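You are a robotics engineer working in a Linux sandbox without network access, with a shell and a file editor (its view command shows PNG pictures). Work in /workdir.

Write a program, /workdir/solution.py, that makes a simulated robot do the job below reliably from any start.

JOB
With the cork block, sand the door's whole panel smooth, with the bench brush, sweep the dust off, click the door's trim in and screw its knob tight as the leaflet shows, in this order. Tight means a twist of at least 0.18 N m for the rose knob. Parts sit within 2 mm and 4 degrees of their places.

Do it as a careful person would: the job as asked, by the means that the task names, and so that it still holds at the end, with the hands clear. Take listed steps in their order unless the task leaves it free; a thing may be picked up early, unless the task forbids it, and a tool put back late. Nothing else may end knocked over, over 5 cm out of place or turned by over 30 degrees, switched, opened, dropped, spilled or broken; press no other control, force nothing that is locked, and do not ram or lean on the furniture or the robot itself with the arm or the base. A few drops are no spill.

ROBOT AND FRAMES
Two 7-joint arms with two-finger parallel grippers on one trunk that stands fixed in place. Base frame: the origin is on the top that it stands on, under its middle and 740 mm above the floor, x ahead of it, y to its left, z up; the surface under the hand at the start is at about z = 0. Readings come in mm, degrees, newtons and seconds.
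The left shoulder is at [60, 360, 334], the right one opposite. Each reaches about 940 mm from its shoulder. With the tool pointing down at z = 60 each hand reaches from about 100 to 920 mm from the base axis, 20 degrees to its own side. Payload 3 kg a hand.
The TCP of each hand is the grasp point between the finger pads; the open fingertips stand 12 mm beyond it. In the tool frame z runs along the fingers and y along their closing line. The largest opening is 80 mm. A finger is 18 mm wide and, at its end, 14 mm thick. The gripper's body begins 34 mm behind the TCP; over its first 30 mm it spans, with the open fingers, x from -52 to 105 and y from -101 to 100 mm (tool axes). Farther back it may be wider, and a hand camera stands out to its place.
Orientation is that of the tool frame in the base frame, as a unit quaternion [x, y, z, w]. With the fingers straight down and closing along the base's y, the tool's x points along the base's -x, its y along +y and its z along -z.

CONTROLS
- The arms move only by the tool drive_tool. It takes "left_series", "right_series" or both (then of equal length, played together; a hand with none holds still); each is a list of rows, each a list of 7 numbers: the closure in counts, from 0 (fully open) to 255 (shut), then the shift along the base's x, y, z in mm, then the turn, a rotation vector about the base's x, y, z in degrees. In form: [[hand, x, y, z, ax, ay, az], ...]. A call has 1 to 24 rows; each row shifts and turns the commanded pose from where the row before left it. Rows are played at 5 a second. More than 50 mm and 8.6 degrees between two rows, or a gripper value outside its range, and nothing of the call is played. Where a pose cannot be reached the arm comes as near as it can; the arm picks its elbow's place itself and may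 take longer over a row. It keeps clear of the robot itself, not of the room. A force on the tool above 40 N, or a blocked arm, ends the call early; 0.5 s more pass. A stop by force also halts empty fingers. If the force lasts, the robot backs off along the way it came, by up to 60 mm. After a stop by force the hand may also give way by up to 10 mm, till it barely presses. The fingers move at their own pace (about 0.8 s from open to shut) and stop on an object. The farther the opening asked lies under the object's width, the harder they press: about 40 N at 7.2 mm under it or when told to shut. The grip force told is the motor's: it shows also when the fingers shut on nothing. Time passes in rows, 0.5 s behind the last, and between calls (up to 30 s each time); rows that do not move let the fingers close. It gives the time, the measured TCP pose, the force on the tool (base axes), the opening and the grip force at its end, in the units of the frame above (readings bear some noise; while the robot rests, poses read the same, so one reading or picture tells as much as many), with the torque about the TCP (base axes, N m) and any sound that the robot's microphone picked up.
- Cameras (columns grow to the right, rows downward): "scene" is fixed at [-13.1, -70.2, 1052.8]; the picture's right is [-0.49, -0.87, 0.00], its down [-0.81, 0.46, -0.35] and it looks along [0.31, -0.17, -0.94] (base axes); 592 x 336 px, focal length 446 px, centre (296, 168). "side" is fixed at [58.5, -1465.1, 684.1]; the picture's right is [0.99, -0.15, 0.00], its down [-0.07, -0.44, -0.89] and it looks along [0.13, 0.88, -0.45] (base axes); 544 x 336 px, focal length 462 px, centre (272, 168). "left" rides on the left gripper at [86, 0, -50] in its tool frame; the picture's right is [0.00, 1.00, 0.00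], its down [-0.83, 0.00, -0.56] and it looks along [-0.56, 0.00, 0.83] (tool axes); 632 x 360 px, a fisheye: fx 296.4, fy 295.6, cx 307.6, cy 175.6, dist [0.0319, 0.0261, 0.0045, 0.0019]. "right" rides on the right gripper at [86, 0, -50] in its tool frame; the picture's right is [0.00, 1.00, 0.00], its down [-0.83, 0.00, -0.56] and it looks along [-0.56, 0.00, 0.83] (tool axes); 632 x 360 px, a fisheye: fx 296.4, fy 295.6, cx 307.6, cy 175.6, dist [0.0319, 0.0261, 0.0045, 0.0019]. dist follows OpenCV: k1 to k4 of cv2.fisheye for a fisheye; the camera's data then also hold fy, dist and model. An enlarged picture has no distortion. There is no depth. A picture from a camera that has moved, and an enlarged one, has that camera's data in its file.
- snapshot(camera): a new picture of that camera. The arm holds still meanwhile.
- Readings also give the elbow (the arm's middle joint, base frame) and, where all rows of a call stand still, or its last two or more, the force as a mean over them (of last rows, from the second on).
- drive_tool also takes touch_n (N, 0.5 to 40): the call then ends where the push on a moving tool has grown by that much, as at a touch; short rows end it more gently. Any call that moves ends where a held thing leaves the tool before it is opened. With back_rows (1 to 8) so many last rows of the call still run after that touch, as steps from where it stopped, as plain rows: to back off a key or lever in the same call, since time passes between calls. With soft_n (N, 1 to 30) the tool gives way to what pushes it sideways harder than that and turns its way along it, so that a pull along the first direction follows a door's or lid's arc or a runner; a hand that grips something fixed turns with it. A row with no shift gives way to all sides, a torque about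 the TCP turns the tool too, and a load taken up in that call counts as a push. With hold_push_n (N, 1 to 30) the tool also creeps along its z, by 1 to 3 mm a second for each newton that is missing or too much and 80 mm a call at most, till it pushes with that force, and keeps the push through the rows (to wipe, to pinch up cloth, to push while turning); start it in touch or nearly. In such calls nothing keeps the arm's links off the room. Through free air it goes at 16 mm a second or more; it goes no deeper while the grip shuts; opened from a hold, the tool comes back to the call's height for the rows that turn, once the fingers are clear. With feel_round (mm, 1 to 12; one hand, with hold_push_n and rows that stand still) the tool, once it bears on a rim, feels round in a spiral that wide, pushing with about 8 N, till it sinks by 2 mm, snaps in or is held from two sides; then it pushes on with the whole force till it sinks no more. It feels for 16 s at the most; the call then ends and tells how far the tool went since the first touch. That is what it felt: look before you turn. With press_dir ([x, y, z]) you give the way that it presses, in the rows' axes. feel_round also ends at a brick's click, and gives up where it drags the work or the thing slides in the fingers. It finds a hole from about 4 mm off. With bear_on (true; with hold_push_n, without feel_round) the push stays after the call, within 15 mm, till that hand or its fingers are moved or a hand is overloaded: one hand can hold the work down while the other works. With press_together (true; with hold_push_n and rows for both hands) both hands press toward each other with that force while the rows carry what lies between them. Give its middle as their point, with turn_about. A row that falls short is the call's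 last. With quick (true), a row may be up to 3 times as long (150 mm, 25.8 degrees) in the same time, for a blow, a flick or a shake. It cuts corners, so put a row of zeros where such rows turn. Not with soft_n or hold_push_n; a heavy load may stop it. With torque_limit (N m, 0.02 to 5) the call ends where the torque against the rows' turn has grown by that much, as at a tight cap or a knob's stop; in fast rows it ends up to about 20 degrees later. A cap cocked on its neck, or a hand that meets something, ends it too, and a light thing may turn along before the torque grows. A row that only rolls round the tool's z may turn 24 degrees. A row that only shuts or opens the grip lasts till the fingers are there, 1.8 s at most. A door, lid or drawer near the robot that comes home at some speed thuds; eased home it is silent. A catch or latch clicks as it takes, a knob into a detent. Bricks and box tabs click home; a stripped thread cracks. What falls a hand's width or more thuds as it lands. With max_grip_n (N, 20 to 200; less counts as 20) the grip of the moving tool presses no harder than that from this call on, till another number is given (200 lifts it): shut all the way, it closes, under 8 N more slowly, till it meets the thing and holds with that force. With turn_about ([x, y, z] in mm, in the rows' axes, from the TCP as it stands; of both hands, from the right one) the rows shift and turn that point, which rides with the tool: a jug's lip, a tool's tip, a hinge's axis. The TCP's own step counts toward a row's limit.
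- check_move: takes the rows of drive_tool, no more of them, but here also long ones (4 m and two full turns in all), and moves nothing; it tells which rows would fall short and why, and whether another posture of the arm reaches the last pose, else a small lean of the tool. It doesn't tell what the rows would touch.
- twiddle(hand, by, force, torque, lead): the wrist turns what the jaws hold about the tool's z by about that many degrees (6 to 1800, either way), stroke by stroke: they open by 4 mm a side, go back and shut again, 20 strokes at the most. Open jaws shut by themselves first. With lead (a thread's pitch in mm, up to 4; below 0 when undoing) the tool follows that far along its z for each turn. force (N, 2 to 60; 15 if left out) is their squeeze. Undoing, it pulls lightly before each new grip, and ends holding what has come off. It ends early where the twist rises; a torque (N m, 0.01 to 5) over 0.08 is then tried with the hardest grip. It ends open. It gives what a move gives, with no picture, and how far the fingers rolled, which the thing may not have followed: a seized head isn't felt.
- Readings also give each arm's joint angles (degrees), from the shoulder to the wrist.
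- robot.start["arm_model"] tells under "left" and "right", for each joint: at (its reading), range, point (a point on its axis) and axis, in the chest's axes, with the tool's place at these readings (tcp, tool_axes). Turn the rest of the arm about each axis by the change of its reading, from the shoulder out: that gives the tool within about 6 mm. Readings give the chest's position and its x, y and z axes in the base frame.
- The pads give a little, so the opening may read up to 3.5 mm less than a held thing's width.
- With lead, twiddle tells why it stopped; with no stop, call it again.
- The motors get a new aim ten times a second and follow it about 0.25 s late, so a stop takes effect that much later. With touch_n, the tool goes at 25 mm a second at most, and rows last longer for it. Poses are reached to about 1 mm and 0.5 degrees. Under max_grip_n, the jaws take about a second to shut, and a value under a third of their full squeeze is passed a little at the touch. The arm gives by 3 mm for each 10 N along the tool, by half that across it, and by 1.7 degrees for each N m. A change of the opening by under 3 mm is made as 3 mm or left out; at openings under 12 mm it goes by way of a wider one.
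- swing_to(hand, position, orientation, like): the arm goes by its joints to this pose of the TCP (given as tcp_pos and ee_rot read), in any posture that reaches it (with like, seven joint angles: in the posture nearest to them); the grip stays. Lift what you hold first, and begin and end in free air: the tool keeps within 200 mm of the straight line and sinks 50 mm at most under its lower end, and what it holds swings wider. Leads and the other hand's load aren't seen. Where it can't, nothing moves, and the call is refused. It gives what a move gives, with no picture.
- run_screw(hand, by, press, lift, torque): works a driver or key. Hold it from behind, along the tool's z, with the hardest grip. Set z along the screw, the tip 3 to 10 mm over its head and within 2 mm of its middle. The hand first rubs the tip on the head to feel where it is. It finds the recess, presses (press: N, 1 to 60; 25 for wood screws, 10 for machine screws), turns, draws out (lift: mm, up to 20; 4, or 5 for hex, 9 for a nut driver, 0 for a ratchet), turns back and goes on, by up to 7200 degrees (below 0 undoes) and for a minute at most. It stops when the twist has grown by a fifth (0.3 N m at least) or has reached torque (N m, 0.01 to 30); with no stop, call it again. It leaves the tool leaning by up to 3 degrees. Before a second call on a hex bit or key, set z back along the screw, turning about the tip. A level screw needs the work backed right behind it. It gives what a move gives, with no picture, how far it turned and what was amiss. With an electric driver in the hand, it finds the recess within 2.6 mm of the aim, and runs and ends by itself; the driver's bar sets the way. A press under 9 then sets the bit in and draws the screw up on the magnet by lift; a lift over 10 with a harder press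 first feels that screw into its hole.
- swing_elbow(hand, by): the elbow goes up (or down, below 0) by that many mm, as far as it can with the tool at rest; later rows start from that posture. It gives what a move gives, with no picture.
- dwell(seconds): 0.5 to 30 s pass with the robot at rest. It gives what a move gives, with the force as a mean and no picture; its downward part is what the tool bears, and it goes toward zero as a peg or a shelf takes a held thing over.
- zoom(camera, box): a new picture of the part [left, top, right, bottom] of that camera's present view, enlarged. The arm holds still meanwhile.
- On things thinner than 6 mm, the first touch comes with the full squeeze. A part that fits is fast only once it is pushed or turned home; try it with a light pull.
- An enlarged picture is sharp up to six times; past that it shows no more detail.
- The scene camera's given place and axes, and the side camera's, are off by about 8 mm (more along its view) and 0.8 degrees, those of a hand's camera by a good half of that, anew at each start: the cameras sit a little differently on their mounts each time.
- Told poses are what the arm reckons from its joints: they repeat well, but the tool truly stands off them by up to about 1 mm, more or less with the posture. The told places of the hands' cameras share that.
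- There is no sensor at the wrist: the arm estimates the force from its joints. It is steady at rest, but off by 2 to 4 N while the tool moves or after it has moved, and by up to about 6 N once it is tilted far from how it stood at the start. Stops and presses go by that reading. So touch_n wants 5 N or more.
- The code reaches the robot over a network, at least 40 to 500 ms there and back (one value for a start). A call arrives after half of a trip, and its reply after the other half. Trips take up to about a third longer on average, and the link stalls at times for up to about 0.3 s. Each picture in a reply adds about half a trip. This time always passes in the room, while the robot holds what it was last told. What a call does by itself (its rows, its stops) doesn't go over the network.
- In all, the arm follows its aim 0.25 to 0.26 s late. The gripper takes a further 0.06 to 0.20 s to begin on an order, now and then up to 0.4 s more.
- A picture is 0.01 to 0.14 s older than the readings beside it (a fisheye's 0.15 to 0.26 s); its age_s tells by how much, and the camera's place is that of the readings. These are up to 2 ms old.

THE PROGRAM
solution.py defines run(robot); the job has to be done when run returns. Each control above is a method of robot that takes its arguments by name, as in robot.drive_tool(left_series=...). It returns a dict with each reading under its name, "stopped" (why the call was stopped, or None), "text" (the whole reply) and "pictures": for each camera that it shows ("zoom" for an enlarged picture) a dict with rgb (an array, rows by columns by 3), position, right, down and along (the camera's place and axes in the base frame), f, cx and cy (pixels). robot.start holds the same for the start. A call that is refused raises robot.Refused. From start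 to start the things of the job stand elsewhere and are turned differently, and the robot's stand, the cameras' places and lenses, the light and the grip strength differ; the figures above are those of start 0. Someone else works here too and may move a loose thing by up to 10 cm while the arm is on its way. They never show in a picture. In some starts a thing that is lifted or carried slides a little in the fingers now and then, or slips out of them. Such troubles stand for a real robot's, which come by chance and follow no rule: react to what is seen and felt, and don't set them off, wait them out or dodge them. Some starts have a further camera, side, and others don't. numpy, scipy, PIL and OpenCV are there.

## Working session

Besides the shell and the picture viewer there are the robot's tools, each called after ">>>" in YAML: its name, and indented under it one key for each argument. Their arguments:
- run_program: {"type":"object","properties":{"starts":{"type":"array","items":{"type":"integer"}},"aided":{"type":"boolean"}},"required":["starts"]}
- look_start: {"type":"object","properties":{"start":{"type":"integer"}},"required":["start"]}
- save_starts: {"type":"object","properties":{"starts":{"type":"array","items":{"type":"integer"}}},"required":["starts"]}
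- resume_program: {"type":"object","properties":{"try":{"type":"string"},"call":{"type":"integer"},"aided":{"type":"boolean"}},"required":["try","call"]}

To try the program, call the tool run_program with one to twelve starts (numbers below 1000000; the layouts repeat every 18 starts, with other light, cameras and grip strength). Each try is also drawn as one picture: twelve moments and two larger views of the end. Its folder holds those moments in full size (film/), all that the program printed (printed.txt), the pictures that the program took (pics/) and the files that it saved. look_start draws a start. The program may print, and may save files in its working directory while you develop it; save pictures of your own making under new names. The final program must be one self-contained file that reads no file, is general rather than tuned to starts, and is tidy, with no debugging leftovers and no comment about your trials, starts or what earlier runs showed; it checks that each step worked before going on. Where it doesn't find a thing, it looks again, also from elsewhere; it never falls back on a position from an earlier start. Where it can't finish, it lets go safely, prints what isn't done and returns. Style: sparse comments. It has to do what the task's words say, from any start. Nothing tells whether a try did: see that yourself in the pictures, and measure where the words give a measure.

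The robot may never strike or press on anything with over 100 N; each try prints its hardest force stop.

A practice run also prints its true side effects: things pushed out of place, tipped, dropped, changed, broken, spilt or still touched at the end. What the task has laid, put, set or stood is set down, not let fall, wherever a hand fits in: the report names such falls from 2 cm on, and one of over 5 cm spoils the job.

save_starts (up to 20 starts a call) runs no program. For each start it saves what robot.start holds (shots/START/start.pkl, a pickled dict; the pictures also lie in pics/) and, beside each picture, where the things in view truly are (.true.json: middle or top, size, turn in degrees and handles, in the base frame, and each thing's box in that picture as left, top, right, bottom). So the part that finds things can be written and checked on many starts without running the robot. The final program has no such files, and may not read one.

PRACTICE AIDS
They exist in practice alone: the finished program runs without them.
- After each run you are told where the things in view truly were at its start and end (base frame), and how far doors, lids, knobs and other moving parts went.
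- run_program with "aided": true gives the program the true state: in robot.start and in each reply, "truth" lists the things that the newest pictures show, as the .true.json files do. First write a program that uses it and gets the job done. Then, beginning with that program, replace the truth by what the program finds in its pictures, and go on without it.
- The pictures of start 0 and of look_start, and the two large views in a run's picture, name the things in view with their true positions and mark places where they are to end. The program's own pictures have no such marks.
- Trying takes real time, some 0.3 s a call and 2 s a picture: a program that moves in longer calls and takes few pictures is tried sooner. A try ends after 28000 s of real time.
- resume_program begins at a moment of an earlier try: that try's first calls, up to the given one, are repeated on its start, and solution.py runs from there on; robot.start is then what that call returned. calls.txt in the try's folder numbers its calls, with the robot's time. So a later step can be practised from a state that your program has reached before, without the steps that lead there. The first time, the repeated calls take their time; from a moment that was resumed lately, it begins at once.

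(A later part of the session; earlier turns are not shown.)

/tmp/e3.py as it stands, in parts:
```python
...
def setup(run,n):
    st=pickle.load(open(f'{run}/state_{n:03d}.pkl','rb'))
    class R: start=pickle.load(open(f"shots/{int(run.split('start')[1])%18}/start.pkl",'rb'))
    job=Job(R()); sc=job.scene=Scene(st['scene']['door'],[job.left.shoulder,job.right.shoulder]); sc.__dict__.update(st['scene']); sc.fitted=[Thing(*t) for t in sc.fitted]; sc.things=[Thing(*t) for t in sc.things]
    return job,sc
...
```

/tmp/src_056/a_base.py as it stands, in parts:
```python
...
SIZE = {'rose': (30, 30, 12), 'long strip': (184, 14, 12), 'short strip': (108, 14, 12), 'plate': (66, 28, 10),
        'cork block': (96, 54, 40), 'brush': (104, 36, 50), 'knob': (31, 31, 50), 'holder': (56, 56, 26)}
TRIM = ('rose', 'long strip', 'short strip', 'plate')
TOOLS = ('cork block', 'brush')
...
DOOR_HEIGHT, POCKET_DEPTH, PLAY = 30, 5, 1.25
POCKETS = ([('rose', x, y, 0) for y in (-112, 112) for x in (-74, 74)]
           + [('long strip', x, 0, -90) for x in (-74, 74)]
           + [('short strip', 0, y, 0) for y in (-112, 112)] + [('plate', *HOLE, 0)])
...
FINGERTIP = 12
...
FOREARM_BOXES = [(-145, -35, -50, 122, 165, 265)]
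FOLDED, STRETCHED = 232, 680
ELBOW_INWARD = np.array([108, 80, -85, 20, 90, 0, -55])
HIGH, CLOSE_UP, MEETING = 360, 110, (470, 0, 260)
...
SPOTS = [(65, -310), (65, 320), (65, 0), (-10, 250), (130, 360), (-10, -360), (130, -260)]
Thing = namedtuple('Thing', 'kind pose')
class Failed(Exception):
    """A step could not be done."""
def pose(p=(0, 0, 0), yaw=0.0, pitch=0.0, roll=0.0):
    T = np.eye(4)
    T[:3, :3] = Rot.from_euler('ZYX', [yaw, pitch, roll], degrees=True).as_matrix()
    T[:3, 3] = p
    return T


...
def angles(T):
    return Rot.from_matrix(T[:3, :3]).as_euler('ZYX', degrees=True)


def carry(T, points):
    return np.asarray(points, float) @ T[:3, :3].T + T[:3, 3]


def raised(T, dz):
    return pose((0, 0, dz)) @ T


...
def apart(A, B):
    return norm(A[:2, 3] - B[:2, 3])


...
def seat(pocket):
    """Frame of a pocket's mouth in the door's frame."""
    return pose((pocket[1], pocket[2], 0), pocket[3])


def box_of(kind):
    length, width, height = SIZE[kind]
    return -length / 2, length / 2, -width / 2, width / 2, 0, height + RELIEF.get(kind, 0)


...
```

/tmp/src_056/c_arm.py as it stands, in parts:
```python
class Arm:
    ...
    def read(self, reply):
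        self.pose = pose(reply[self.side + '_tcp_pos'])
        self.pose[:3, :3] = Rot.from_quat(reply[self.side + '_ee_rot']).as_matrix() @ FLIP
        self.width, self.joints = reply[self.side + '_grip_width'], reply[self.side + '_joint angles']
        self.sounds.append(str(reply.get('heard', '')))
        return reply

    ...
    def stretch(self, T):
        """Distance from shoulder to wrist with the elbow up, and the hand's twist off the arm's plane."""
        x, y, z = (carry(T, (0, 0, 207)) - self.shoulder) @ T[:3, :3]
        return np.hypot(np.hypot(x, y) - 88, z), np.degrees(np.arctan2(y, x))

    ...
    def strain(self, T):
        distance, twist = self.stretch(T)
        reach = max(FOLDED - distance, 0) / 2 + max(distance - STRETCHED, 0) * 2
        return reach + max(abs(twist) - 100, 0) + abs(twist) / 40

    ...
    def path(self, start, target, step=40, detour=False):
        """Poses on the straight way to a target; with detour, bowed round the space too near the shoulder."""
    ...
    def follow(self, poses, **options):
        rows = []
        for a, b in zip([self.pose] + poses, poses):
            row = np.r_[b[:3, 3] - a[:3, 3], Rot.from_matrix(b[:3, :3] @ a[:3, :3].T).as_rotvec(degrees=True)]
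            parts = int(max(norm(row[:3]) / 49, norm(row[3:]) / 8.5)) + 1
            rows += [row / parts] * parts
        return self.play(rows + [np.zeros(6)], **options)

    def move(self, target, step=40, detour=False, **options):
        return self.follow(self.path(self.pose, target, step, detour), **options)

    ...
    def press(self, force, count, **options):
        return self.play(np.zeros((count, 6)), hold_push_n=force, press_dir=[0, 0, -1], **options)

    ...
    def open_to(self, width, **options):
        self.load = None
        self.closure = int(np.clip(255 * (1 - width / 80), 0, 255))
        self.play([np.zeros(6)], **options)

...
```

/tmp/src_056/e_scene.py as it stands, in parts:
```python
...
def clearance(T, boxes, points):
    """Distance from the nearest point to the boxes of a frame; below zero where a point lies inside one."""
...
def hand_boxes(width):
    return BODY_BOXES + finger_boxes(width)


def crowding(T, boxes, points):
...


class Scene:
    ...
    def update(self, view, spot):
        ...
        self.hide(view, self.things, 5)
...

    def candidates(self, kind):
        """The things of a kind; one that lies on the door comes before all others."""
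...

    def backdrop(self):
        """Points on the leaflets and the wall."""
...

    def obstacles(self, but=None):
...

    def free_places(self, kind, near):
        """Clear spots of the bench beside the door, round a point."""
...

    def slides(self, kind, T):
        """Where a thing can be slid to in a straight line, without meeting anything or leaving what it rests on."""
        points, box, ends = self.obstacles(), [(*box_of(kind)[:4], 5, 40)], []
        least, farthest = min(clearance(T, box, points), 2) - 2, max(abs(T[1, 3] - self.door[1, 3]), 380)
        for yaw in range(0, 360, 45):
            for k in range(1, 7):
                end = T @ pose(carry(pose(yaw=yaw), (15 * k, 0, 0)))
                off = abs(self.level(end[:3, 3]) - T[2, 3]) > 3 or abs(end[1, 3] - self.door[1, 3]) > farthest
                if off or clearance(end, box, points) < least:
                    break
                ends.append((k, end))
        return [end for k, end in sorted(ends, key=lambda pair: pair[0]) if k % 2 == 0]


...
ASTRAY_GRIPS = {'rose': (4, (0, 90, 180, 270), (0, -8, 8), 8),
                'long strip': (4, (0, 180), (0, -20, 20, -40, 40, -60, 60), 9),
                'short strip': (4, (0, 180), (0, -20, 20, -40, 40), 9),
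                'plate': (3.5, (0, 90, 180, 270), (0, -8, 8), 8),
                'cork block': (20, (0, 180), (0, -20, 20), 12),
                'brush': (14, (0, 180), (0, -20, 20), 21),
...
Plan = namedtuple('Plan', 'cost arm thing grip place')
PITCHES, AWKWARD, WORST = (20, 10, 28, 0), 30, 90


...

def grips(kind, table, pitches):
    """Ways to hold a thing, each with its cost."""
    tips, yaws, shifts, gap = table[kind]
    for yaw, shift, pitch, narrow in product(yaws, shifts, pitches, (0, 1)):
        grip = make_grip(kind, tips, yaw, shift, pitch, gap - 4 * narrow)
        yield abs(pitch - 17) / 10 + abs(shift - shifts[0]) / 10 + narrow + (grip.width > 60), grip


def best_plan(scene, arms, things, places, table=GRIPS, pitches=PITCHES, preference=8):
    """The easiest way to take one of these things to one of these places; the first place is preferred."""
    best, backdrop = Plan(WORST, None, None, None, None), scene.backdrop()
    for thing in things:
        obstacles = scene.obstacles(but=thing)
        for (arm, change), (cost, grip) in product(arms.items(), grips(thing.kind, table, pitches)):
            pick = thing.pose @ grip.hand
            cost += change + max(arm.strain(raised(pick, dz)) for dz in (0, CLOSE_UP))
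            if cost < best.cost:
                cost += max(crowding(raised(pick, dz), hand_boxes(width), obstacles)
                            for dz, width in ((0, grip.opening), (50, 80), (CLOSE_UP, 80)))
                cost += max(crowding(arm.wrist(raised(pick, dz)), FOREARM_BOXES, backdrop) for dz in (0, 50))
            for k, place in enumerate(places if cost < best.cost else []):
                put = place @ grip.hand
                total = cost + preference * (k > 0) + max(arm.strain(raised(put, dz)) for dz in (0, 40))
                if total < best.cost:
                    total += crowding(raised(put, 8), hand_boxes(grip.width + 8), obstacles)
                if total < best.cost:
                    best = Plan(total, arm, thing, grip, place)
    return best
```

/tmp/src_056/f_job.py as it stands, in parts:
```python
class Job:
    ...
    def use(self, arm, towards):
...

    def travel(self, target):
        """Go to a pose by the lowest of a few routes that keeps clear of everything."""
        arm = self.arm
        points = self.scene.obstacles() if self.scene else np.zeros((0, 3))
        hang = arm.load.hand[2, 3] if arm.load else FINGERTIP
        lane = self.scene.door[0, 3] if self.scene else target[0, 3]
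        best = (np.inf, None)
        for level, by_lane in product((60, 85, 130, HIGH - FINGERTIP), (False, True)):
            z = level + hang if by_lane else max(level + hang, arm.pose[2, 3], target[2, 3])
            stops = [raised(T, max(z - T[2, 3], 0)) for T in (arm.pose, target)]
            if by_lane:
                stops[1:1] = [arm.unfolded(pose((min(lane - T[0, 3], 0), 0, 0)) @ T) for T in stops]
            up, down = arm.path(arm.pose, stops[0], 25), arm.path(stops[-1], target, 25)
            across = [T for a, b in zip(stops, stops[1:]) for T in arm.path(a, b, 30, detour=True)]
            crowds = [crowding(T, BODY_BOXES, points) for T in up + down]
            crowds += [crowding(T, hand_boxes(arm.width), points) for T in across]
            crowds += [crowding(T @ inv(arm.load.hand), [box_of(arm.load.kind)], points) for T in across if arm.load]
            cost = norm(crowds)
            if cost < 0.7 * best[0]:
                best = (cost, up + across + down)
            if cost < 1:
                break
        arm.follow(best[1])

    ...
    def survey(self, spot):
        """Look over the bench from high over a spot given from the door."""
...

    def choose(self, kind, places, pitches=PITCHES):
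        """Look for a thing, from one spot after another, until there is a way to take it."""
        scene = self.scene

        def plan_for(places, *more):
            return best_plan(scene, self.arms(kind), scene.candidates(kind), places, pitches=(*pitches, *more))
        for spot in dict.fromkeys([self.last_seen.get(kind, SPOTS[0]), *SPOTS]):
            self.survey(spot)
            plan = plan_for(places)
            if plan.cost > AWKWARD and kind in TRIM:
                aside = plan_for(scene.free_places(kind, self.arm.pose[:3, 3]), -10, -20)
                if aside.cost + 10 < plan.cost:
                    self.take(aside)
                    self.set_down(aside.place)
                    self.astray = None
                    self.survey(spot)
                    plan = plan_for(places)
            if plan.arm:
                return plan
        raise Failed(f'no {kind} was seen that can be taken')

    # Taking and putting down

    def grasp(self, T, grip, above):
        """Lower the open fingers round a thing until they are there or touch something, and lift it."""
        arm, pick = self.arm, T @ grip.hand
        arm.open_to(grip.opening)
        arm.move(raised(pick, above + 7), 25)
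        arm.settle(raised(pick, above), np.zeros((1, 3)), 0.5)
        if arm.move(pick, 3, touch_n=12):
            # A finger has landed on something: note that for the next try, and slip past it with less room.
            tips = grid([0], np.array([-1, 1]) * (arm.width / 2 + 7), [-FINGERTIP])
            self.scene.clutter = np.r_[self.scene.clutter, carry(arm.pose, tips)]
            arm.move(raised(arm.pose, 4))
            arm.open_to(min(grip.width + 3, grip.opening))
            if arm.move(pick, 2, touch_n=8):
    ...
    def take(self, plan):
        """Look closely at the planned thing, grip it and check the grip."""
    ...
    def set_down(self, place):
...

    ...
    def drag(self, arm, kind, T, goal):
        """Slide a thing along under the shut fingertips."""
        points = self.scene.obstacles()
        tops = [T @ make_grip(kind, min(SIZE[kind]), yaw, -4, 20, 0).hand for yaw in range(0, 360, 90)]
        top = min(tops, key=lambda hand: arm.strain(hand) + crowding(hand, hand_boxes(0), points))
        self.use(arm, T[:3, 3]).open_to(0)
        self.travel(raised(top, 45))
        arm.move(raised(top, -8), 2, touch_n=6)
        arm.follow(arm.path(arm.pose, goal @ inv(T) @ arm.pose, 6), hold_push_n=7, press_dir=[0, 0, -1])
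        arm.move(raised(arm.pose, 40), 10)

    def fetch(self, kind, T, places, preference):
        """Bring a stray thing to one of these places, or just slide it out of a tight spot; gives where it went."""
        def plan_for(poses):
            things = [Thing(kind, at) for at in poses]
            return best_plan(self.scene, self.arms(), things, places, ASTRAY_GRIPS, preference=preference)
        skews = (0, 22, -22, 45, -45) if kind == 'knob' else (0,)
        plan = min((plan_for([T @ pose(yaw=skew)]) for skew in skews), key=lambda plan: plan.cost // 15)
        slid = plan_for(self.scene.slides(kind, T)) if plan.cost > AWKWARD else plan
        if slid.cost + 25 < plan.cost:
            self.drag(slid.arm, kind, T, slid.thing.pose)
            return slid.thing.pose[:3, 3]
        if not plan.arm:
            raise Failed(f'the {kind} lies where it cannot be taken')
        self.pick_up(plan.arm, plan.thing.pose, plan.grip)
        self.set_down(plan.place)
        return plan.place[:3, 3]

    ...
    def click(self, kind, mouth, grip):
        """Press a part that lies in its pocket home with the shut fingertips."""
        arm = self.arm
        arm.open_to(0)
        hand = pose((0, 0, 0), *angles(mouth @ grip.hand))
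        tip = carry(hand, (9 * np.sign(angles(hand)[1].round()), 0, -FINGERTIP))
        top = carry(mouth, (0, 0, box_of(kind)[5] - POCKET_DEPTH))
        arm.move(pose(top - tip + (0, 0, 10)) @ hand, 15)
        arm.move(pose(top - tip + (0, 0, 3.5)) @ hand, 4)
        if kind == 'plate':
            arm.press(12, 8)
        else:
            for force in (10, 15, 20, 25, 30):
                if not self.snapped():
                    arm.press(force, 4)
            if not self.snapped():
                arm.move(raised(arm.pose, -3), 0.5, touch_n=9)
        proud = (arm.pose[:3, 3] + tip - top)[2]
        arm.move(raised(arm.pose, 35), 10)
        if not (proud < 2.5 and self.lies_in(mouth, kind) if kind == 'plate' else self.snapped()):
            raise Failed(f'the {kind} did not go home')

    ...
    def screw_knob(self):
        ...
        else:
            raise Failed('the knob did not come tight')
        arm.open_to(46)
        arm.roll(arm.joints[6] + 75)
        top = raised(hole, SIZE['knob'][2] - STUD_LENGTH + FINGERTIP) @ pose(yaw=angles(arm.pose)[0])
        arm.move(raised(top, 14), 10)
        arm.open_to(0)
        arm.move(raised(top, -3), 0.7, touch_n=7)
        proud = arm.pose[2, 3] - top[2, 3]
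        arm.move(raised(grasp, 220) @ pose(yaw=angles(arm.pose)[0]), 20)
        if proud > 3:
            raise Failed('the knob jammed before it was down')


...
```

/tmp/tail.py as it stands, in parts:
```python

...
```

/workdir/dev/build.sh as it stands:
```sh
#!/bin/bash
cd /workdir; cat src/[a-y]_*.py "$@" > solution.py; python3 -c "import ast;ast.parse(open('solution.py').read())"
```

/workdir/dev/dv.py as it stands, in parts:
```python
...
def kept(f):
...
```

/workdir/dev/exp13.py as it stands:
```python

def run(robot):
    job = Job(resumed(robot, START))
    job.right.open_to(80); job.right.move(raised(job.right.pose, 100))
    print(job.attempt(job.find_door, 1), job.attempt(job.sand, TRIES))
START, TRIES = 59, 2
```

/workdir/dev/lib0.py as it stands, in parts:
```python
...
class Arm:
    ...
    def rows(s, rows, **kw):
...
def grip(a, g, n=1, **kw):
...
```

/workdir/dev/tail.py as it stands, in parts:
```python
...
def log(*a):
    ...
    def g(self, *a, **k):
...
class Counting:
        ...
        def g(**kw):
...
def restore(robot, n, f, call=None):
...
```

```bash
cd /workdir; python3 - <<'E'
def sub(f, pairs):
    p='src/'+f; s=open(p).read()
    for a,b in pairs:
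        assert s.count(a)==1,(f,a,s.count(a))
        s=s.replace(a,b)
    open(p,'w').write(s)
s=open('src/f_job.py').read()
old=s[s.index("    def choose(self, kind, places, pitches=PITCHES):"):s.index("    # Taking and putting down")]
new='''    def choose(self, kind, places, pitches=PITCHES):
        """Look for a thing, from one spot after another, until there is a way to take it."""
        def plan_from(spot):
            self.survey(spot)
            return best_plan(self.scene, self.arms(kind), self.scene.candidates(kind), places, pitches=pitches)
        for spot in dict.fromkeys([self.last_seen.get(kind, SPOTS[0]), *SPOTS]):
            plan = plan_from(spot)
            if plan.cost > AWKWARD and kind != 'knob' and self.ease(kind, places, plan.cost):
                plan = plan_from(spot)
            if plan.arm:
                return plan
        raise Failed(f'no {kind} was seen that can be taken')

    def ease(self, kind, places, cost):
        """Lay or slide a thing to where it is easier to take; tells whether there was such a place."""
        scene, arms = self.scene, self.arms(kind)
        seen, things = scene.things, scene.candidates(kind)
        if kind in TRIM:
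            spots = scene.free_places(kind, self.arm.pose[:3, 3])
            aside = best_plan(scene, arms, things, spots, pitches=(*PITCHES, -10, -20))
            if aside.cost + 10 < cost:
                self.take(aside)
                self.set_down(aside.place)
                self.astray = None
                return True
        for thing in things:
            scene.things = [other for other in seen if other is not thing]
            slid = best_plan(scene, arms, [Thing(kind, T) for T in scene.slides(kind, thing.pose)], places)
            if slid.cost + 25 < cost:
                self.drag(slid.arm, kind, thing.pose, slid.thing.pose)
                return True
        scene.things = seen
        return False

'''
sub('f_job.py',[(old,new),("for yaw in range(0, 360, 90)]\n        top = min(","for yaw in range(0, 360, 30)]\n        top = min(")])
sub('c_arm.py',[("        reach = max(FOLDED - distance, 0) / 2 + max(distance - STRETCHED, 0) * 2\n",
"        reach = max(FOLDED - distance, 0) / 2 + max(JAMMED - distance, 0) * 3 + max(distance - STRETCHED, 0) * 2\n")])
sub('a_base.py',[("FOLDED, STRETCHED = 232, 680\n","# Distances from shoulder to wrist at which the arm meets itself, runs out of elbow and runs out of reach.\nJAMMED, FOLDED, STRETCHED = 192, 232, 680\n")])
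E
cat > /tmp/e7.py <<'E'
__name__='x'
exec(open('/tmp/e3.py').read())
job,sc=setup('runs/057_start59',59); out=[]
for run in sorted(glob.glob('runs/03[89]_*')+glob.glob('runs/040_*')+glob.glob('runs/052_*')):
    for m in re.finditer(r'^plan (.*?) (left|right) cost (\d+) at \[(.*?)\] (\S+) grip \[(.*?)\] \[(.*?)\]',open(run+'/log.txt').read(),re.M):
        arm=getattr(job,m.group(2)); T=pose(np.array(m.group(4).split(),float),float(m.group(5)))@pose(np.array(m.group(6).split(),float),*np.array(m.group(7).split(),float))
        d=arm.stretch(raised(T,110))[0]
        if d<205 or int(m.group(3))>23: out.append((round(d),m.group(1),m.group(3),run[-2:],T[:2,3].round().tolist()))
for o in sorted(out): print(o)
E
python3 /tmp/e7.py; dev/build.sh dev/tail.py dev/exp13.py
```

```text
(167, 'cork block', '37', '40', [173.0, -588.0])
(195, 'brush', '22', '45', [165.0, -611.0])
(201, 'cork block', '26', '23', [186.0, -559.0])
(203, 'cork block', '26', '41', [185.0, -560.0])
(426, 'long strip', '27', '42', [319.0, -83.0])
(444, 'long strip', '24', '24', [320.0, -82.0])
(465, 'plate', '27', '34', [521.0, -656.0])
```

>>> resume_program:
  try: "runs/056_start59"
  call: 53
  aided: true

```text
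start 59: the program ran to its end; ended at 463 s after 161 calls; force stops 0; side effects: none; picture: runs/058_start59/film.png
truly, at the start (base frame, mm): cork block middle [189.0, -558.0, 20.0], turned -6.0 degrees; rough door paint middle [335.0, -284.0, 31.0], turned -90.0 degrees; bench brush middle [192.0, -659.0, 25.0], turned -9.0 degrees; door dust middle [335.0, -284.0, 31.0], turned -90.0 degrees; leaf backplate middle [360.0, -608.0, 6.0], turned -80.0 degrees; corner rose middle [374.0, 106.0, 10.0], turned -70.0 degrees; corner rose middle [379.0, 51.0, 10.0], turned -84.0 degrees; corner rose middle [581.0, 73.0, 10.0], turned -65.0 degrees; corner rose middle [434.0, 41.0, 10.0], turned -115.0 degrees; long beading strip middle [297.0, -55.0, 8.0], turned 1.0 degrees; long beading strip middle [282.0, -14.0, 8.0], turned 2.0 degrees; short beading strip middle [166.0, 28.0, 8.0], turned -95.0 degrees; short beading strip middle [243.0, 92.0, 8.0], turned -98.0 degrees; rose knob middle [460.0, -581.0, 33.0], turned -88.0 degrees; knob holder middle [460.0, -581.0, 13.0], turned -88.0 degrees; door leaflet middle [580.0, -227.0, 133.0], turned -92.0 degrees
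truly, at the end (base frame, mm): cork block middle [116.0, -533.0, 20.0], turned -6.0 degrees; rough door paint middle [335.0, -284.0, 31.0], turned -90.0 degrees; bench brush middle [192.0, -659.0, 25.0], turned -9.0 degrees; door dust middle [335.0, -284.0, 31.0], turned -90.0 degrees; leaf backplate middle [360.0, -608.0, 6.0], turned -80.0 degrees; corner rose middle [374.0, 106.0, 10.0], turned -70.0 degrees; corner rose middle [379.0, 51.0, 10.0], turned -84.0 degrees; corner rose middle [581.0, 73.0, 10.0], turned -65.0 degrees; corner rose middle [434.0, 41.0, 10.0], turned -115.0 degrees; long beading strip middle [297.0, -55.0, 8.0], turned 1.0 degrees; long beading strip middle [282.0, -14.0, 8.0], turned 2.0 degrees; short beading strip middle [166.0, 28.0, 8.0], turned -95.0 degrees; short beading strip middle [243.0, 92.0, 8.0], turned -98.0 degrees; rose knob middle [460.0, -581.0, 33.0], turned -88.0 degrees; foam roller middle [385.0, 570.0, 50.0], turned 0.0 degrees; ribbed sleeve middle [395.0, 670.0, 48.0], turned 0.0 degrees
Trouble: no cork block was seen that can be taken
Trouble: no cork block was seen that can be taken
True False
```

```bash
cd /workdir; d=$(ls -d runs/*_start59 | tail -1); echo $d; sed -n '/sand/,$p' $d/log.txt | cut -c1-200 | awk '!s[substr($0,1,60)]++' | head -24
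```

```text
runs/058_start59
== call 37 t151 sand
    swing l t162 p[340.2 619.5 359.9] a[30.  20.1  0.2] F[-1  1  1] w80.1 q[-52 -18  10 131  -2  86 -12]
    swing r t164 p[ 374.5 -576.7  359.9] a[-21.6  20.2  -0.1] F[1 0 1] w80.1 q[-47 -18  13 131  -1  86 -13]
   note ['right hand out of reach, approached as far as the arm can: row 21 (row 21: joint 4 at its end (1 is at the shoulder); short by 16.0 mm and 0.0 degrees)']
   SHORT [ 118. -529.   99.] [-34.  20.   0.] r t178 p[ 123.5 -543.6   99.2] a[-34.1  20.1  -0.1] F[ 0  0 -1] w0.0 q[-115  -97  102  174   82  100  -78]
  dragged [ 121. -531.   -0.] [ 211. -538.   -0.] r t189 p[ 211.5 -546.9   92.1] a[-34.2  20.2  -0.1] F[ 1  1 -1] w0.0 q[-116  -87   97  164   78   93  -65]
    swing r t198 p[ 442.3 -593.5  389.8] a[ 0.  34.   0.1] F[1 1 0] w0.0 q[-30   0   5 108 -14 103 -24]
   note ["right hand out of reach, approached as far as the arm can: row 1 (row 1: the arm would meet the robot's body; short by 37.0 mm and 0.0 degrees)"]
   SHORT [ 117. -530.   99.] [-35.  20.   0.] r t222 p[ 128.3 -564.8   99. ] a[-35.1  20.1   0.1] F[0 0 1] w0.0 q[-13 -28 -66 174 -52  51   7]
  dragged [ 121. -532.   -0.] [ 178. -601.   -0.] r t236 p[ 187.1 -632.7  110.3] a[-35.1  20.1   0.1] F[0 2 1] w0.0 q[ 10 -15 -77 160 -34  48   0]
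    swing r t259 p[ 340.4 -620.   359.9] a[-30.   19.9  -0.1] F[-1  1 -1] w79.5 q[-51 -18  10 131  -2  86 -12]
    swing l t262 p[372.9 140.5 360. ] a[-48.   20.   -0.1] F[-2  1  1] w80.1 q[ 24 -18  11 131  -1  86 -13]
    swing r t273 p[ 321.2 -639.7  359.6] a[-34.1  19.9   0. ] F[0 0 1] w79.5 q[-57 -18  10 131  -1  86 -13]
   SHORT [ 110. -527.   99.] [-35.  20.   0.] r t287 p[ 116.5 -546.8  100.7] a[-34.8  19.8   0.2] F[ 0 -1  1] w0.0 q[-117  -98  102  174   83  102  -80]
  dragged [ 114. -529.   -0.] [ 203. -537.   -0.] r t296 p[ 205.2 -551.1  100.3] a[-34.9  20.7   0.3] F[ 0  1 -1] w0.0 q[-118  -88   96  164   76   95  -67]
    swing r t304 p[ 366.8 -644.3  390.1] a[-0.3 33.9 -0.1] F[ 1  1 -1] w0.0 q[-55  -8  20 117 -16  98 -34]
TROUBLE Failed('no cork block was seen that can be taken') r t310 p[ 507.8 -543.8  390.2] a[ 0.4 34.1  0.3] F[1 3 1] w79.5 q[-44   9  28  98 -13 107 -15]
== call 100 t312 sand
   SHORT [ 111. -527.   99.] [-35.  20.   0.] r t326 p[ 116.  -545.6   99.5] a[-35.1  20.2  -0.1] F[-1 -1  0] w0.0 q[-117  -99  102  174   83  102  -79]
  dragged [ 114. -529.   -0.] [ 204. -537.   -0.] r t335 p[ 204.2 -550.2   98.9] a[-34.9  20.9   0.3] F[2 1 0] w0.0 q[-118  -86   96  164   75   94  -66]
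    swing r t343 p[ 366.8 -644.4  390.8] a[-0.3 34.1 -0.1] F[2 1 1] w0.0 q[-55  -8  20 117 -16  98 -33]
   SHORT [ 115. -528.   99.] [-35.  20.   0.] r t359 p[ 120.  -545.1   98.9] a[-35.3  20.2  -0. ] F[2 2 0] w0.0 q[-117  -94  101  174   81   97  -78]
  dragged [ 118. -531.   -0.] [ 208. -539.   -0.] r t369 p[ 208.2 -548.3   97.1] a[-35.2  20.3   0.1] F[1 1 0] w0.0 q[-117  -87   96  164   77   94  -65]
    swing r t378 p[ 442.5 -593.9  390.1] a[-0.  33.9 -0.1] F[1 1 0] w0.0 q[-30   0   5 108 -14 103 -24]
```

```bash
cd /workdir; cat > /tmp/e8.py <<'E'
__name__='x'
exec(open('/tmp/e3.py').read())
job,sc=setup('runs/057_start59',59); arm=job.right; seen=set(); rows=[]
for f in glob.glob('runs/0[3-5]*/log.txt'):
    for m in re.finditer(r'SHORT .* r t\d+ p\[(.*?)\] a\[(.*?)\] .* q\[(.*?)\]',open(f).read()):
        p,a,q=(np.array(g.split(),float) for g in m.groups())
        k=tuple((p/10).round())
        if q[3]>=173 and k not in seen: seen.add(k); T=pose(p,*a); rows.append((round(arm.stretch(T)[0]),round(arm.stretch(T)[1]),p.round().tolist(),a.round().tolist()[:2],q[:3].tolist()))
for r in sorted(rows)[:14]: print(r)
for p,yaw,pi in (((178,-587),28,28),((161,-609),29,28),((189,-558),-6,28),((116,-533),-6,28),((131,-569),-29,28)):
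  for pitch in (28,38): print(p,pitch,[round(arm.stretch(pose((*p,z),yaw,pitch))[0]) for z in (29,76,139)])
E
python3 /tmp/e8.py; grep -A4 "plan cork" runs/052_start40/log.txt | head -7 | cut -c1-200
```

```text
(157, -30, [331.0, -280.0, 93.0], [90.0, 28.0], [0.0, -7.0, 31.0])
(170, -77, [193.0, -568.0, 87.0], [30.0, 10.0], [-108.0, -75.0, 101.0])
(171, -77, [192.0, -567.0, 82.0], [30.0, 10.0], [-109.0, -70.0, 101.0])
(171, -29, [116.0, -547.0, 101.0], [-35.0, 20.0], [-117.0, -98.0, 102.0])
(172, -85, [175.0, -590.0, 149.0], [29.0, 10.0], [-112.0, -99.0, 90.0])
(172, -27, [124.0, -544.0, 99.0], [-34.0, 20.0], [-115.0, -97.0, 102.0])
(173, -86, [175.0, -589.0, 161.0], [30.0, 10.0], [-112.0, -99.0, 87.0])
(183, -75, [176.0, -592.0, 89.0], [30.0, 20.0], [-25.0, -11.0, -40.0])
(183, -67, [180.0, -578.0, 94.0], [30.0, 28.0], [-13.0, -14.0, -43.0])
(184, -82, [162.0, -611.0, 116.0], [30.0, 20.0], [-24.0, -22.0, -46.0])
(186, -48, [128.0, -560.0, 140.0], [-6.0, 28.0], [-7.0, -43.0, -60.0])
(190, -64, [216.0, -570.0, 88.0], [19.0, 10.0], [-5.0, -14.0, -58.0])
(193, -28, [128.0, -565.0, 99.0], [-35.0, 20.0], [-13.0, -28.0, -66.0])
(199, -49, [251.0, -526.0, 89.0], [16.0, 13.0], [7.0, -14.0, -54.0])
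(178, -587) 28 [214, 196, 186]
(178, -587) 38 [231, 212, 201]
(161, -609) 28 [217, 198, 187]
(161, -609) 38 [231, 211, 198]
(189, -558) 28 [243, 230, 227]
(189, -558) 38 [275, 262, 257]
(116, -533) 28 [181, 162, 157]
(116, -533) 38 [209, 192, 185]
(131, -569) 28 [236, 223, 221]
(131, -569) 38 [270, 258, 254]
plan cork block right cost 37 at [ 173. -588.   -0.] 30 grip [ 0.  0. 27.] [ 0. 10.] 72 to [ 335. -284.] -0
   note ['right hand out of reach, approached as far as the arm can: row 21 (row 21: joint 2, 4 at its end (1 is at the shoulder); short by 23.0 mm and 0.0 degrees)']
   SHORT [ 173. -588.  137.] [30. 10. -0.] r t76 p[ 174.8 -589.3  160.8] a[29.9 10.4  0.3] F[ 1 -2  0] w80.0 q[-112  -99   87  174   80   92 -136]
  took, close-up shift [ 3.9 -1.4  0. ] r t90 p[ 176.9 -588.9   50.7] a[25.6  9.7  0.2] F[ 0 -2 -2] w52.9 q[-118  -81  111  170  102   71 -132]
   STOP stopped in row 10 (right hand): the held thing left the tool; the commanded pose is now the measured one r t93 p[ 333.5 -441.9   87.4] a[11.6 10.  -0.6] F[ 1 -1  0] w0.0 q[-86 -67  97 164  79 
--
plan cork block right cost 1 at [ 335. -285.   30.] 0 grip [ 0.  0. 28.] [ 0. 20.] 72 to [ 335. -284.] -0
```

```bash
cd /workdir; python3 - <<'E'
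def sub(f, pairs):
    p='src/'+f; s=open(p).read()
    for a,b in pairs:
        assert s.count(a)==1,(f,a,s.count(a))
        s=s.replace(a,b)
    open(p,'w').write(s)
s=open('src/f_job.py').read()
old=s[s.index("        points = self.scene.obstacles()\n        tops = [T @ make_grip"):s.index("        self.use(arm, T[:3, 3]).open_to(0)")]
new='''        points, middle = self.scene.obstacles(), carry(T, (0, 0, min(SIZE[kind])))

        def cost(hand):
            return arm.strain(raised(hand, 45)) + crowding(hand, hand_boxes(0), points) + angles(hand)[1] / 5
        top = min((pointing(middle, yaw, pitch) for yaw, pitch in product(range(0, 360, 30), (20, 32, 44))), key=cost)
'''
old2=s[s.index("        hand = pose((0, 0, 0), *angles(mouth @ grip.hand))"):s.index("        if kind == 'plate':\n            arm.press(12, 8)")]
new2='''        top = pointing(carry(mouth, (0, 0, box_of(kind)[5] - POCKET_DEPTH)), *angles(mouth @ grip.hand))
        arm.move(raised(top, 10), 15)
        arm.move(raised(top, 3.5), 4)
'''
sub('f_job.py',[(old,new),(old2,new2),("        proud = (arm.pose[:3, 3] + tip - top)[2]\n","        proud = arm.pose[2, 3] - top[2, 3]\n")])
sub('e_scene.py',[("def grips(kind, table, pitches):",'''def pointing(p, yaw, pitch, roll=0.0):
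    """The hand's pose with the lowest edge of its shut fingertips on a point."""
    hand = pose((0, 0, 0), yaw, pitch, roll)
    return pose(p - carry(hand, (9 * np.sign(round(pitch)), 0, -FINGERTIP))) @ hand


def grips(kind, table, pitches):''')])
E
cat > /tmp/e9.py <<'E'
__name__='x'
exec(open('/tmp/e3.py').read())
for run,kind,k in (('runs/052_start40','cork block',0),('runs/052_start41','cork block',0),('runs/052_start45','brush',1),('runs/057_start59','cork block',0)):
    sts=sorted(glob.glob(run+'/state_*.pkl')); job,sc=setup(run,int(sts[1][-7:-4])); v,_=kept(sorted(glob.glob(run+'/*survey.pkl'))[k]); sc.update(v,(65,-310))
    for pitches in (PITCHES,(*PITCHES,38)):
        p=best_plan(sc,job.arms(kind),sc.candidates(kind),[sc.door],pitches=pitches); print(run,'%.0f'%p.cost,p.arm and (p.arm.side,angles(p.grip.hand).round(),p.grip.opening,[round(p.arm.stretch(raised(p.thing.pose@p.grip.hand,dz))[0]) for dz in (0,110)]))
    th=sc.candidates(kind)[0]; sc.things=[t for t in sc.things if t is not th]
    p=best_plan(sc,job.arms(kind),[Thing(kind,T) for T in sc.slides(kind,th.pose)],[sc.door]); print('  slid %.0f'%p.cost,th.pose[:2,3].round(),p.thing.pose[:2,3].round())
E
python3 /tmp/e9.py; dev/build.sh dev/tail.py dev/exp13.py
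```

```text
runs/052_start40 80 ('right', array([ 0., 28.,  0.]), 72, [209, 180])
runs/052_start40 40 ('right', array([ 0., 38.,  0.]), 72, [225, 193])
  slid 4 [ 173. -588.] [ 231. -603.]
runs/052_start41 25 ('right', array([ 0., 20.,  0.]), 72, [220, 203])
runs/052_start41 25 ('right', array([ 0., 20.,  0.]), 72, [220, 203])
  slid 1 [ 185. -560.] [ 274. -572.]
runs/052_start45 22 ('right', array([ 0., 28.,  0.]), 54, [217, 195])
runs/052_start45 17 ('right', array([ 0., 38.,  0.]), 54, [232, 206])
  slid 7 [ 165. -611.] [ 178. -638.]
runs/057_start59 90 None
runs/057_start59 86 ('right', array([ 0., 38.,  0.]), 72, [210, 185])
  slid 19 [ 118. -531.] [ 208. -540.]
```

>>> resume_program:
  try: "runs/056_start59"
  call: 53
  aided: true

```text
start 59: the program ran to its end; ended at 278 s after 90 calls; force stops 0; side effects: none; picture: runs/059_start59/film.png
truly, at the start (base frame, mm): cork block middle [189.0, -558.0, 20.0], turned -6.0 degrees; rough door paint middle [335.0, -284.0, 31.0], turned -90.0 degrees; bench brush middle [192.0, -659.0, 25.0], turned -9.0 degrees; door dust middle [335.0, -284.0, 31.0], turned -90.0 degrees; leaf backplate middle [360.0, -608.0, 6.0], turned -80.0 degrees; corner rose middle [374.0, 106.0, 10.0], turned -70.0 degrees; corner rose middle [379.0, 51.0, 10.0], turned -84.0 degrees; corner rose middle [581.0, 73.0, 10.0], turned -65.0 degrees; corner rose middle [434.0, 41.0, 10.0], turned -115.0 degrees; long beading strip middle [297.0, -55.0, 8.0], turned 1.0 degrees; long beading strip middle [282.0, -14.0, 8.0], turned 2.0 degrees; short beading strip middle [166.0, 28.0, 8.0], turned -95.0 degrees; short beading strip middle [243.0, 92.0, 8.0], turned -98.0 degrees; rose knob middle [460.0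, -581.0, 33.0], turned -88.0 degrees; knob holder middle [460.0, -581.0, 13.0], turned -88.0 degrees; door leaflet middle [580.0, -227.0, 133.0], turned -92.0 degrees
truly, at the end (base frame, mm): cork block middle [204.0, -545.0, 20.0], turned -8.0 degrees; rough door paint middle [335.0, -284.0, 31.0], turned -90.0 degrees; bench brush middle [192.0, -659.0, 25.0], turned -9.0 degrees; door dust middle [335.0, -284.0, 31.0], turned -90.0 degrees; leaf backplate middle [360.0, -608.0, 6.0], turned -80.0 degrees; corner rose middle [374.0, 106.0, 10.0], turned -70.0 degrees; corner rose middle [379.0, 51.0, 10.0], turned -84.0 degrees; corner rose middle [581.0, 73.0, 10.0], turned -65.0 degrees; corner rose middle [434.0, 41.0, 10.0], turned -115.0 degrees; long beading strip middle [297.0, -55.0, 8.0], turned 1.0 degrees; long beading strip middle [282.0, -14.0, 8.0], turned 2.0 degrees; short beading strip middle [166.0, 28.0, 8.0], turned -95.0 degrees; short beading strip middle [243.0, 92.0, 8.0], turned -98.0 degrees; rose knob middle [460.0, -581.0, 33.0], turned -88.0 degrees; door leaflet middle [580.0, -227.0, 133.0], turned -92.0 degrees; foam roller middle [385.0, 570.0, 50.0], turned 0.0 degrees
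True True
```

```bash
cd /workdir; d=$(ls -d runs/*_start59 | tail -1); echo $d; sed -n '/sand/,$p' $d/log.txt | grep -v swing | cut -c1-170 | awk '!s[substr($0,1,60)]++' | head -14
```

```text
runs/059_start59
== call 37 t150 sand
  dragged [ 118. -531.   -0.] [ 208. -541.   -0.] r t189 p[ 209.1 -542.1   93.3] a[-59.8  44.3   0.2] F[2 2 0] w0.0 q[-53   6   0 155   5  63   2]
plan cork block right cost 27 at [ 199. -545.   -0.] -12 grip [ 0.  0. 29.] [ 0. 28.] 72 to [ 335. -284.] -0
  took, close-up shift [3.1 0.4 0. ] r t214 p[ 201.5 -544.3   53.1] a[-9.9 28.2 -0. ] F[2 2 0] w53.2 q[-46   4  -1 168 -29  35  -9]
  lowered -0.0 r t221 p[ 335.4 -284.2   58.6] a[ 0.1 28.  -0.2] F[2 0 2] w53.2 q[-16  10  28 157   1  42  11]
    press 12  r t223 p[ 335.5 -284.3   58.5] a[ 0.1 28.  -0.2] F[-1  0  9] w53.2 q[-17  10  28 157   1  42  11] 
   SHORT [ 327. -214.   83.] [-0. 28.  0.] r t261 p[ 324.1 -214.4   79.4] a[-0.3 28.   0. ] F[ 1  2 -1] w52.6 q[  0   6  24 156  12  45  13]
  lowered -0.6 r t269 p[ 202.2 -544.6   28. ] a[-9.8 28.1 -0.1] F[ 0 -1  1] w52.4 q[-37  10 -10 166 -31  30  -7]
  panel [ 0.1 19.9]
```

```bash
cd /workdir; python3 - <<'E'
def sub(f, pairs):
    p='src/'+f; s=open(p).read()
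    for a,b in pairs:
        assert s.count(a)==1,(f,a,s.count(a))
        s=s.replace(a,b)
    open(p,'w').write(s)
sub('e_scene.py',[
("key=lambda pair: pair[0]) if k % 2 == 0]","key=lambda pair: pair[0]) if k > 1]"),
('"""Where a thing can be slid to in a straight line, without meeting anything or leaving what it rests on."""',
 '"""Where a thing can be slid to without meeting anything or leaving what it rests on; the nearest first."""'),
("PITCHES, AWKWARD, WORST = (20, 10, 28, 0), 30, 90\n","PITCHES, AWKWARD, NO_PLAN = (20, 10, 28, 0), 30, Plan(90, None, None, None, None)\n"),
("best, backdrop = Plan(WORST, None, None, None, None), scene.backdrop()","best, backdrop = NO_PLAN, scene.backdrop()"),
])
s=open('src/e_scene.py').read()
s+='''

def first_easy(scene, arms, kind, poses, places, **options):
    """The plan for the first of these poses of a thing that is about as easy as any of them."""
    plans = (best_plan(scene, arms, [Thing(kind, T)], places, **options) for T in poses)
    return min(plans, key=lambda plan: plan.cost // 15, default=NO_PLAN)
'''
open('src/e_scene.py','w').write(s)
s=open('src/f_job.py').read()
old=s[s.index("        def plan_for(poses):"):s.index("        if slid.cost + 25 < plan.cost:\n            self.drag(slid.arm, kind, T,")]
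new='''        plan_for = partial(first_easy, self.scene, self.arms(), kind, table=ASTRAY_GRIPS, preference=preference)
        skews = (0, 22, -22, 45, -45) if kind == 'knob' else (0,)
        plan = plan_for([T @ pose(yaw=skew) for skew in skews], places)
        slid = plan_for(self.scene.slides(kind, T), places) if plan.cost > AWKWARD else plan
'''
sub('f_job.py',[(old,new),
("slid = best_plan(scene, arms, [Thing(kind, T) for T in scene.slides(kind, thing.pose)], places)","slid = first_easy(scene, arms, kind, scene.slides(kind, thing.pose), places)")])
E
sed -i 's/p=best_plan(sc,job.arms(kind),\[Thing(kind,T) for T in sc.slides(kind,th.pose)\],\[sc.door\])/import time; t=time.time(); p=first_easy(sc,job.arms(kind),kind,sc.slides(kind,th.pose),[sc.door]); print("  %.1f s"%(time.time()-t),end="")/; s/for pitches in (PITCHES,(\*PITCHES,38))/for pitches in (PITCHES,)/' /tmp/e9.py; python3 /tmp/e9.py; grep -n WORST src/*.py
```

```text
runs/052_start40 80 ('right', array([ 0., 28.,  0.]), 72, [209, 180])
  0.6 s  slid 14 [ 173. -588.] [ 217. -599.]
runs/052_start41 25 ('right', array([ 0., 20.,  0.]), 72, [220, 203])
  0.5 s  slid 13 [ 185. -560.] [ 214. -564.]
runs/052_start45 22 ('right', array([ 0., 28.,  0.]), 54, [217, 195])
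  0.5 s  slid 14 [ 165. -611.] [ 155. -640.]
runs/057_start59 90 None
  0.3 s  slid 29 [ 118. -531.] [ 193. -539.]
```

```bash
cd /workdir; cat > /tmp/e10.py <<'E'
__name__='x'
exec(open('/tmp/e3.py').read())
from multiprocessing import Pool
import os
runs={}
for r in sorted(glob.glob('runs/03[89]_*')+glob.glob('runs/040_*')+glob.glob('runs/052_*')+glob.glob('runs/054_*')): runs[int(r.split('start')[1])%18]=r
def one(L):
    run=runs[L]; rng=np.random.default_rng(L); out=[]
    sts=sorted(glob.glob(run+'/state_*.pkl')); job,sc=setup(run,int(sts[-2][-7:-4])); fitted=sc.fitted; job.homes={}
    fs=sorted(glob.glob(run+'/*survey.pkl')); views=[kept(f)[0] for f in fs]
    for spot,v in (((65,-310),views[0]),((65,320),next(v for v in views if v.eye[1]>-100))):
        sc.fitted=[]; sc.update(v,spot); base=list(sc.things)
        for th in base:
            if th.kind=='holder' or (spot[1]>0)!=(th.pose[1,3]>-284): continue
            for _ in range(6):
                a=rng.uniform(0,360); d=rng.uniform(60,100); T=pose(carry(pose(yaw=a),(d,0,0)))@th.pose
                sc.things=[t for t in base if t is not th and not (th.kind=='knob' and t.kind=='holder')]
                k='holder' if th.kind=='knob' else th.kind
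                if clearance(pose((*T[:2,3],0),angles(T)[0]),[(*box_of(k)[:4],0,40)],sc.obstacles())<3 or T[1,3]<-730: continue
                sc.things.append(Thing(th.kind,T))
                if k=='holder': sc.things.append(Thing('holder',pose((*T[:2,3],0))))
                kind=th.kind; arms={job.right:0,job.left:3}; me=[t for t in sc.things if t.pose is T]
                if kind in TOOLS: places=[sc.door]
                elif kind=='knob': places=[pose((335,-447,36),y) for y in range(0,360,15)]
                else:
                    ps=[p for p in POCKETS if p[0]==kind]; places=[sc.door@seat(ps[rng.integers(len(ps))])@pose(yaw=y) for y in range(0,360,90 if kind=='rose' else 180)]
                c=best_plan(sc,arms,me,places,pitches=(*PITCHES,38) if kind=='knob' else PITCHES).cost; how='direct'; c2=c
                if c>AWKWARD and kind!='knob':
                    if kind in TRIM:
                        a=best_plan(sc,arms,me,sc.free_places(kind,T[:3,3]),pitches=(*PITCHES,-10,-20)).cost
                        if a+10<c: how,c2='aside',a
                    if how=='direct':
                        sc.things=[t for t in sc.things if t.pose is not T]
                        s=first_easy(sc,arms,kind,sc.slides(kind,T),places).cost
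                        if s+25<c: how,c2='slid',s
                out.append((L,kind,T[:2,3].round().tolist(),round(angles(T)[0]),round(c),how,round(c2)))
    return out
if 1:
    import multiprocessing as mp, __main__
    __main__.one=one; one.__module__='__main__'
    with Pool(min(os.cpu_count(),8)) as p: res=sum(p.map(one,sorted(runs)),[])
    import collections
    print(len(runs),len(res),collections.Counter((r[1],r[5]) for r in res))
    bad=[r for r in res if r[6]>45]; print(len(bad))
    for r in sorted(bad,key=lambda r:-r[6])[:25]: print(r)
E
time python3 /tmp/e10.py
```

```text
17 556 Counter({('rose', 'direct'): 182, ('short strip', 'direct'): 84, ('knob', 'direct'): 56, ('plate', 'direct'): 46, ('long strip', 'direct'): 46, ('brush', 'direct'): 39, ('cork block', 'direct'): 29, ('rose', 'slid'): 25, ('cork block', 'slid'): 13, ('long strip', 'slid'): 12, ('plate', 'slid'): 8, ('rose', 'aside'): 6, ('brush', 'slid'): 5, ('short strip', 'slid'): 3, ('plate', 'aside'): 2})
9
(3, 'rose', [539.0, -102.0], 10, 90, 'direct', 90)
(12, 'knob', [570.0, -525.0], 0, 90, 'direct', 90)
(12, 'knob', [541.0, -495.0], 0, 90, 'direct', 90)
(11, 'long strip', [409.0, 2.0], -6, 62, 'direct', 62)
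(13, 'knob', [542.0, -406.0], 0, 60, 'direct', 60)
(10, 'long strip', [377.0, -99.0], 2, 53, 'direct', 53)
(12, 'rose', [551.0, 165.0], 30, 70, 'aside', 52)
(16, 'plate', [603.0, -676.0], -38, 90, 'slid', 51)
(6, 'long strip', [390.0, -1.0], 1, 46, 'direct', 46)
real	2m37.818s
user	4m54.478s
sys	0m1.083s
```

```bash
cd /workdir; grep "== call" runs/054_start49/log.txt | sed -n 2p; cat > dev/exp14.py <<'E'

def run(robot):
    import glob
    job = restore(robot, 49, sorted(glob.glob('/workdir/runs/054_start49/state_*.pkl'))[1])
    sc = job.scene
    for kind, spot, k in (('plate', SPOTS[0], 0), ('brush', SPOTS[0], 0), ('rose', SPOTS[1], 0), ('rose', SPOTS[1], 2), ('short strip', SPOTS[1], 0), ('long strip', SPOTS[1], 1)):
        job.survey(spot); th = sc.candidates(kind)[k]; sc.things = [t for t in sc.things if t is not th]
        ends = sc.slides(kind, th.pose); end = ends[len(ends) * 2 // 3]
        arm = min((job.left, job.right), key=lambda a: norm(a.shoulder - th.pose[:3, 3]))
        job.drag(arm, kind, th.pose, end); p = angles(arm.pose).round()
        job.survey(spot); now = min(sc.candidates(kind), key=lambda t: apart(t.pose, end), default=None)
        print(kind, th.pose[:2, 3].round(), '->', end[:2, 3].round(), 'got', now and (now.pose[:2, 3].round(), round(angles(now.pose)[0] - angles(th.pose)[0])), p)
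E
dev/build.sh dev/tail.py dev/exp14.py
```

```text
== call 35 t57 sand
```

>>> resume_program:
  try: "runs/054_start49"
  call: 35
  aided: true

```text
start 49: the program ran to its end; ended at 259 s after 78 calls; force stops 2, the hardest at 40 N; side effects: none; picture: runs/060_start49/film.png
truly, at the start (base frame, mm): cork block middle [242.0, -591.0, 20.0], turned -5.0 degrees; rough door paint middle [335.0, -284.0, 31.0], turned -90.0 degrees; bench brush middle [405.0, -577.0, 25.0], turned 28.0 degrees; door dust middle [335.0, -284.0, 31.0], turned -90.0 degrees; leaf backplate middle [493.0, -676.0, 6.0], turned -98.0 degrees; corner rose middle [313.0, 97.0, 10.0], turned -107.0 degrees; corner rose middle [395.0, 70.0, 10.0], turned -121.0 degrees; corner rose middle [486.0, 106.0, 10.0], turned -100.0 degrees; corner rose middle [447.0, 44.0, 10.0], turned -92.0 degrees; long beading strip middle [367.0, -66.0, 8.0], turned 2.0 degrees; long beading strip middle [369.0, -18.0, 8.0], turned -8.0 degrees; short beading strip middle [174.0, 3.0, 8.0], turned -112.0 degrees; short beading strip middle [197.0, 61.0, 8.0], turned -90.0 degrees; rose knob middle [527.0, -487.0, 33.0], turned -99.0 degrees; door leaflet middle [587.0, -199.0, 133.0], turned -92.0 degrees; knob holder middle [527.0, -487.0, 13.0], turned -99.0 degrees
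truly, at the end (base frame, mm): cork block middle [242.0, -591.0, 20.0], turned -5.0 degrees; rough door paint middle [335.0, -284.0, 31.0], turned -90.0 degrees; bench brush middle [392.0, -616.0, 25.0], turned 28.0 degrees; door dust middle [335.0, -284.0, 31.0], turned -90.0 degrees; leaf backplate middle [552.0, -629.0, 6.0], turned -98.0 degrees; corner rose middle [313.0, 95.0, 10.0], turned -107.0 degrees; corner rose middle [395.0, 70.0, 10.0], turned -121.0 degrees; corner rose middle [486.0, 106.0, 10.0], turned -100.0 degrees; corner rose middle [476.0, 16.0, 10.0], turned -93.0 degrees; long beading strip middle [367.0, -66.0, 8.0], turned 2.0 degrees; long beading strip middle [333.0, 30.0, 8.0], turned -8.0 degrees; short beading strip middle [243.0, -25.0, 8.0], turned -112.0 degrees; short beading strip middle [197.0, 61.0, 8.0], turned -90.0 degrees; rose knob middle [527.0, -487.0, 33.0], turned -99.0 degrees; foam roller middle [385.0, 570.0, 50.0], turned 0.0 degrees; rose sleeve middle [285.0, 670.0, 48.0], turned 0.0 degrees
plate [ 496. -676.] -> [ 554. -630.] got (array([ 554., -630.]), -2) [-30.  20.   0.]
brush [ 407. -580.] -> [ 388. -637.] got (array([ 394., -618.]), -1) [-30.  20.  -0.]
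rose [313.  98.] -> [296.  40.] got (array([314.,  96.]), 0) [-60.  20.   0.]
rose [448.  44.] -> [479.  12.] got (array([477.,  17.]), 0) [-30.  20.  -0.]
short strip [174.   3.] -> [243. -25.] got (array([242., -26.]), 0) [-60.  20.  -0.]
long strip [370. -18.] -> [334.  30.] got (array([368., -65.]), 10) [60. 20.  0.]
```

```bash
cd /workdir; grep -v swing runs/060_start49/log.txt | sed -E 's/the commanded pose is now the measured one//; s/\(the readings are from after the stop\)//' | cut -c1-210 | head -20
```

```text
  dragged [ 496. -676.   -0.] [ 554. -630.   -0.] r t90 p[ 550.4 -627.    62.6] a[-30.   19.8   0.2] F[ 0 -1 -2] w0.0 q[-38  36  10 108  -6  57   6]
   STOP stopped in row 10 (right hand): the force on the tool passed its limit at 40 N ;  r t114 p[ 389.8 -618.4   64.7] a[-30.   19.8  -0.1] F[-2 -3  2] w0.0 q[-46  18   8 138  -8  44  -1]
  dragged [ 407. -580.   -0.] [ 388. -637.   -0.] r t116 p[ 390.1 -618.5  104.8] a[-30.   19.8  -0.1] F[ 0 -1  0] w0.0 q[-46  12   8 139  -6  49  -3]
   STOP stopped in row 3 (left hand): the force on the tool passed its limit at 40 N ;  l t153 p[310.3  97.8  34.7] a[-59.8  20.1   0.3] F[-1 -2  0] w0.2 q[ 37  18   9 148 -14  35  -1]
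  dragged [313.  98.  -0.] [296.  40.  -0.] l t155 p[309.8  97.9  74.7] a[-59.8  20.1   0.3] F[-1 -1 -2] w0.0 q[ 36  10  11 149 -10  40  -4]
  dragged [448.  44.  -0.] [479.  12.  -0.] l t183 p[475.4  14.5  71.9] a[-30.1  20.   -0.2] F[ 0 -1 -2] w0.0 q[ 31  32   8 113  -1  56  10]
  dragged [174.   3.  -0.] [243. -25.  -0.] l t213 p[240.  -21.4  68.2] a[-60.   19.9  -0.1] F[ 1 -2 -2] w0.0 q[ 44  19  20 138  -7  44  10]
  dragged [370. -18.  -0.] [334.  30.  -0.] r t251 p[331.4  26.2  68.4] a[60.2 19.7  0.2] F[-1  0  0] w0.0 q[ 43  24  12 128  -8  49   1]
```

```bash
cd /workdir; python3 - <<'E'
p='src/f_job.py'; s=open(p).read()
a="        arm.follow(arm.path(arm.pose, goal @ inv(T) @ arm.pose, 6), hold_push_n=7, press_dir=[0, 0, -1])\n"
b="""        end = goal @ inv(T) @ arm.pose
        for _ in range(3):
            if not arm.follow(arm.path(arm.pose, end, 4), hold_push_n=7, press_dir=[0, 0, -1]):
                break
"""
assert a in s; open(p,'w').write(s.replace(a,b))
E
dev/build.sh dev/tail.py dev/exp14.py
```

```text
(no output)
```

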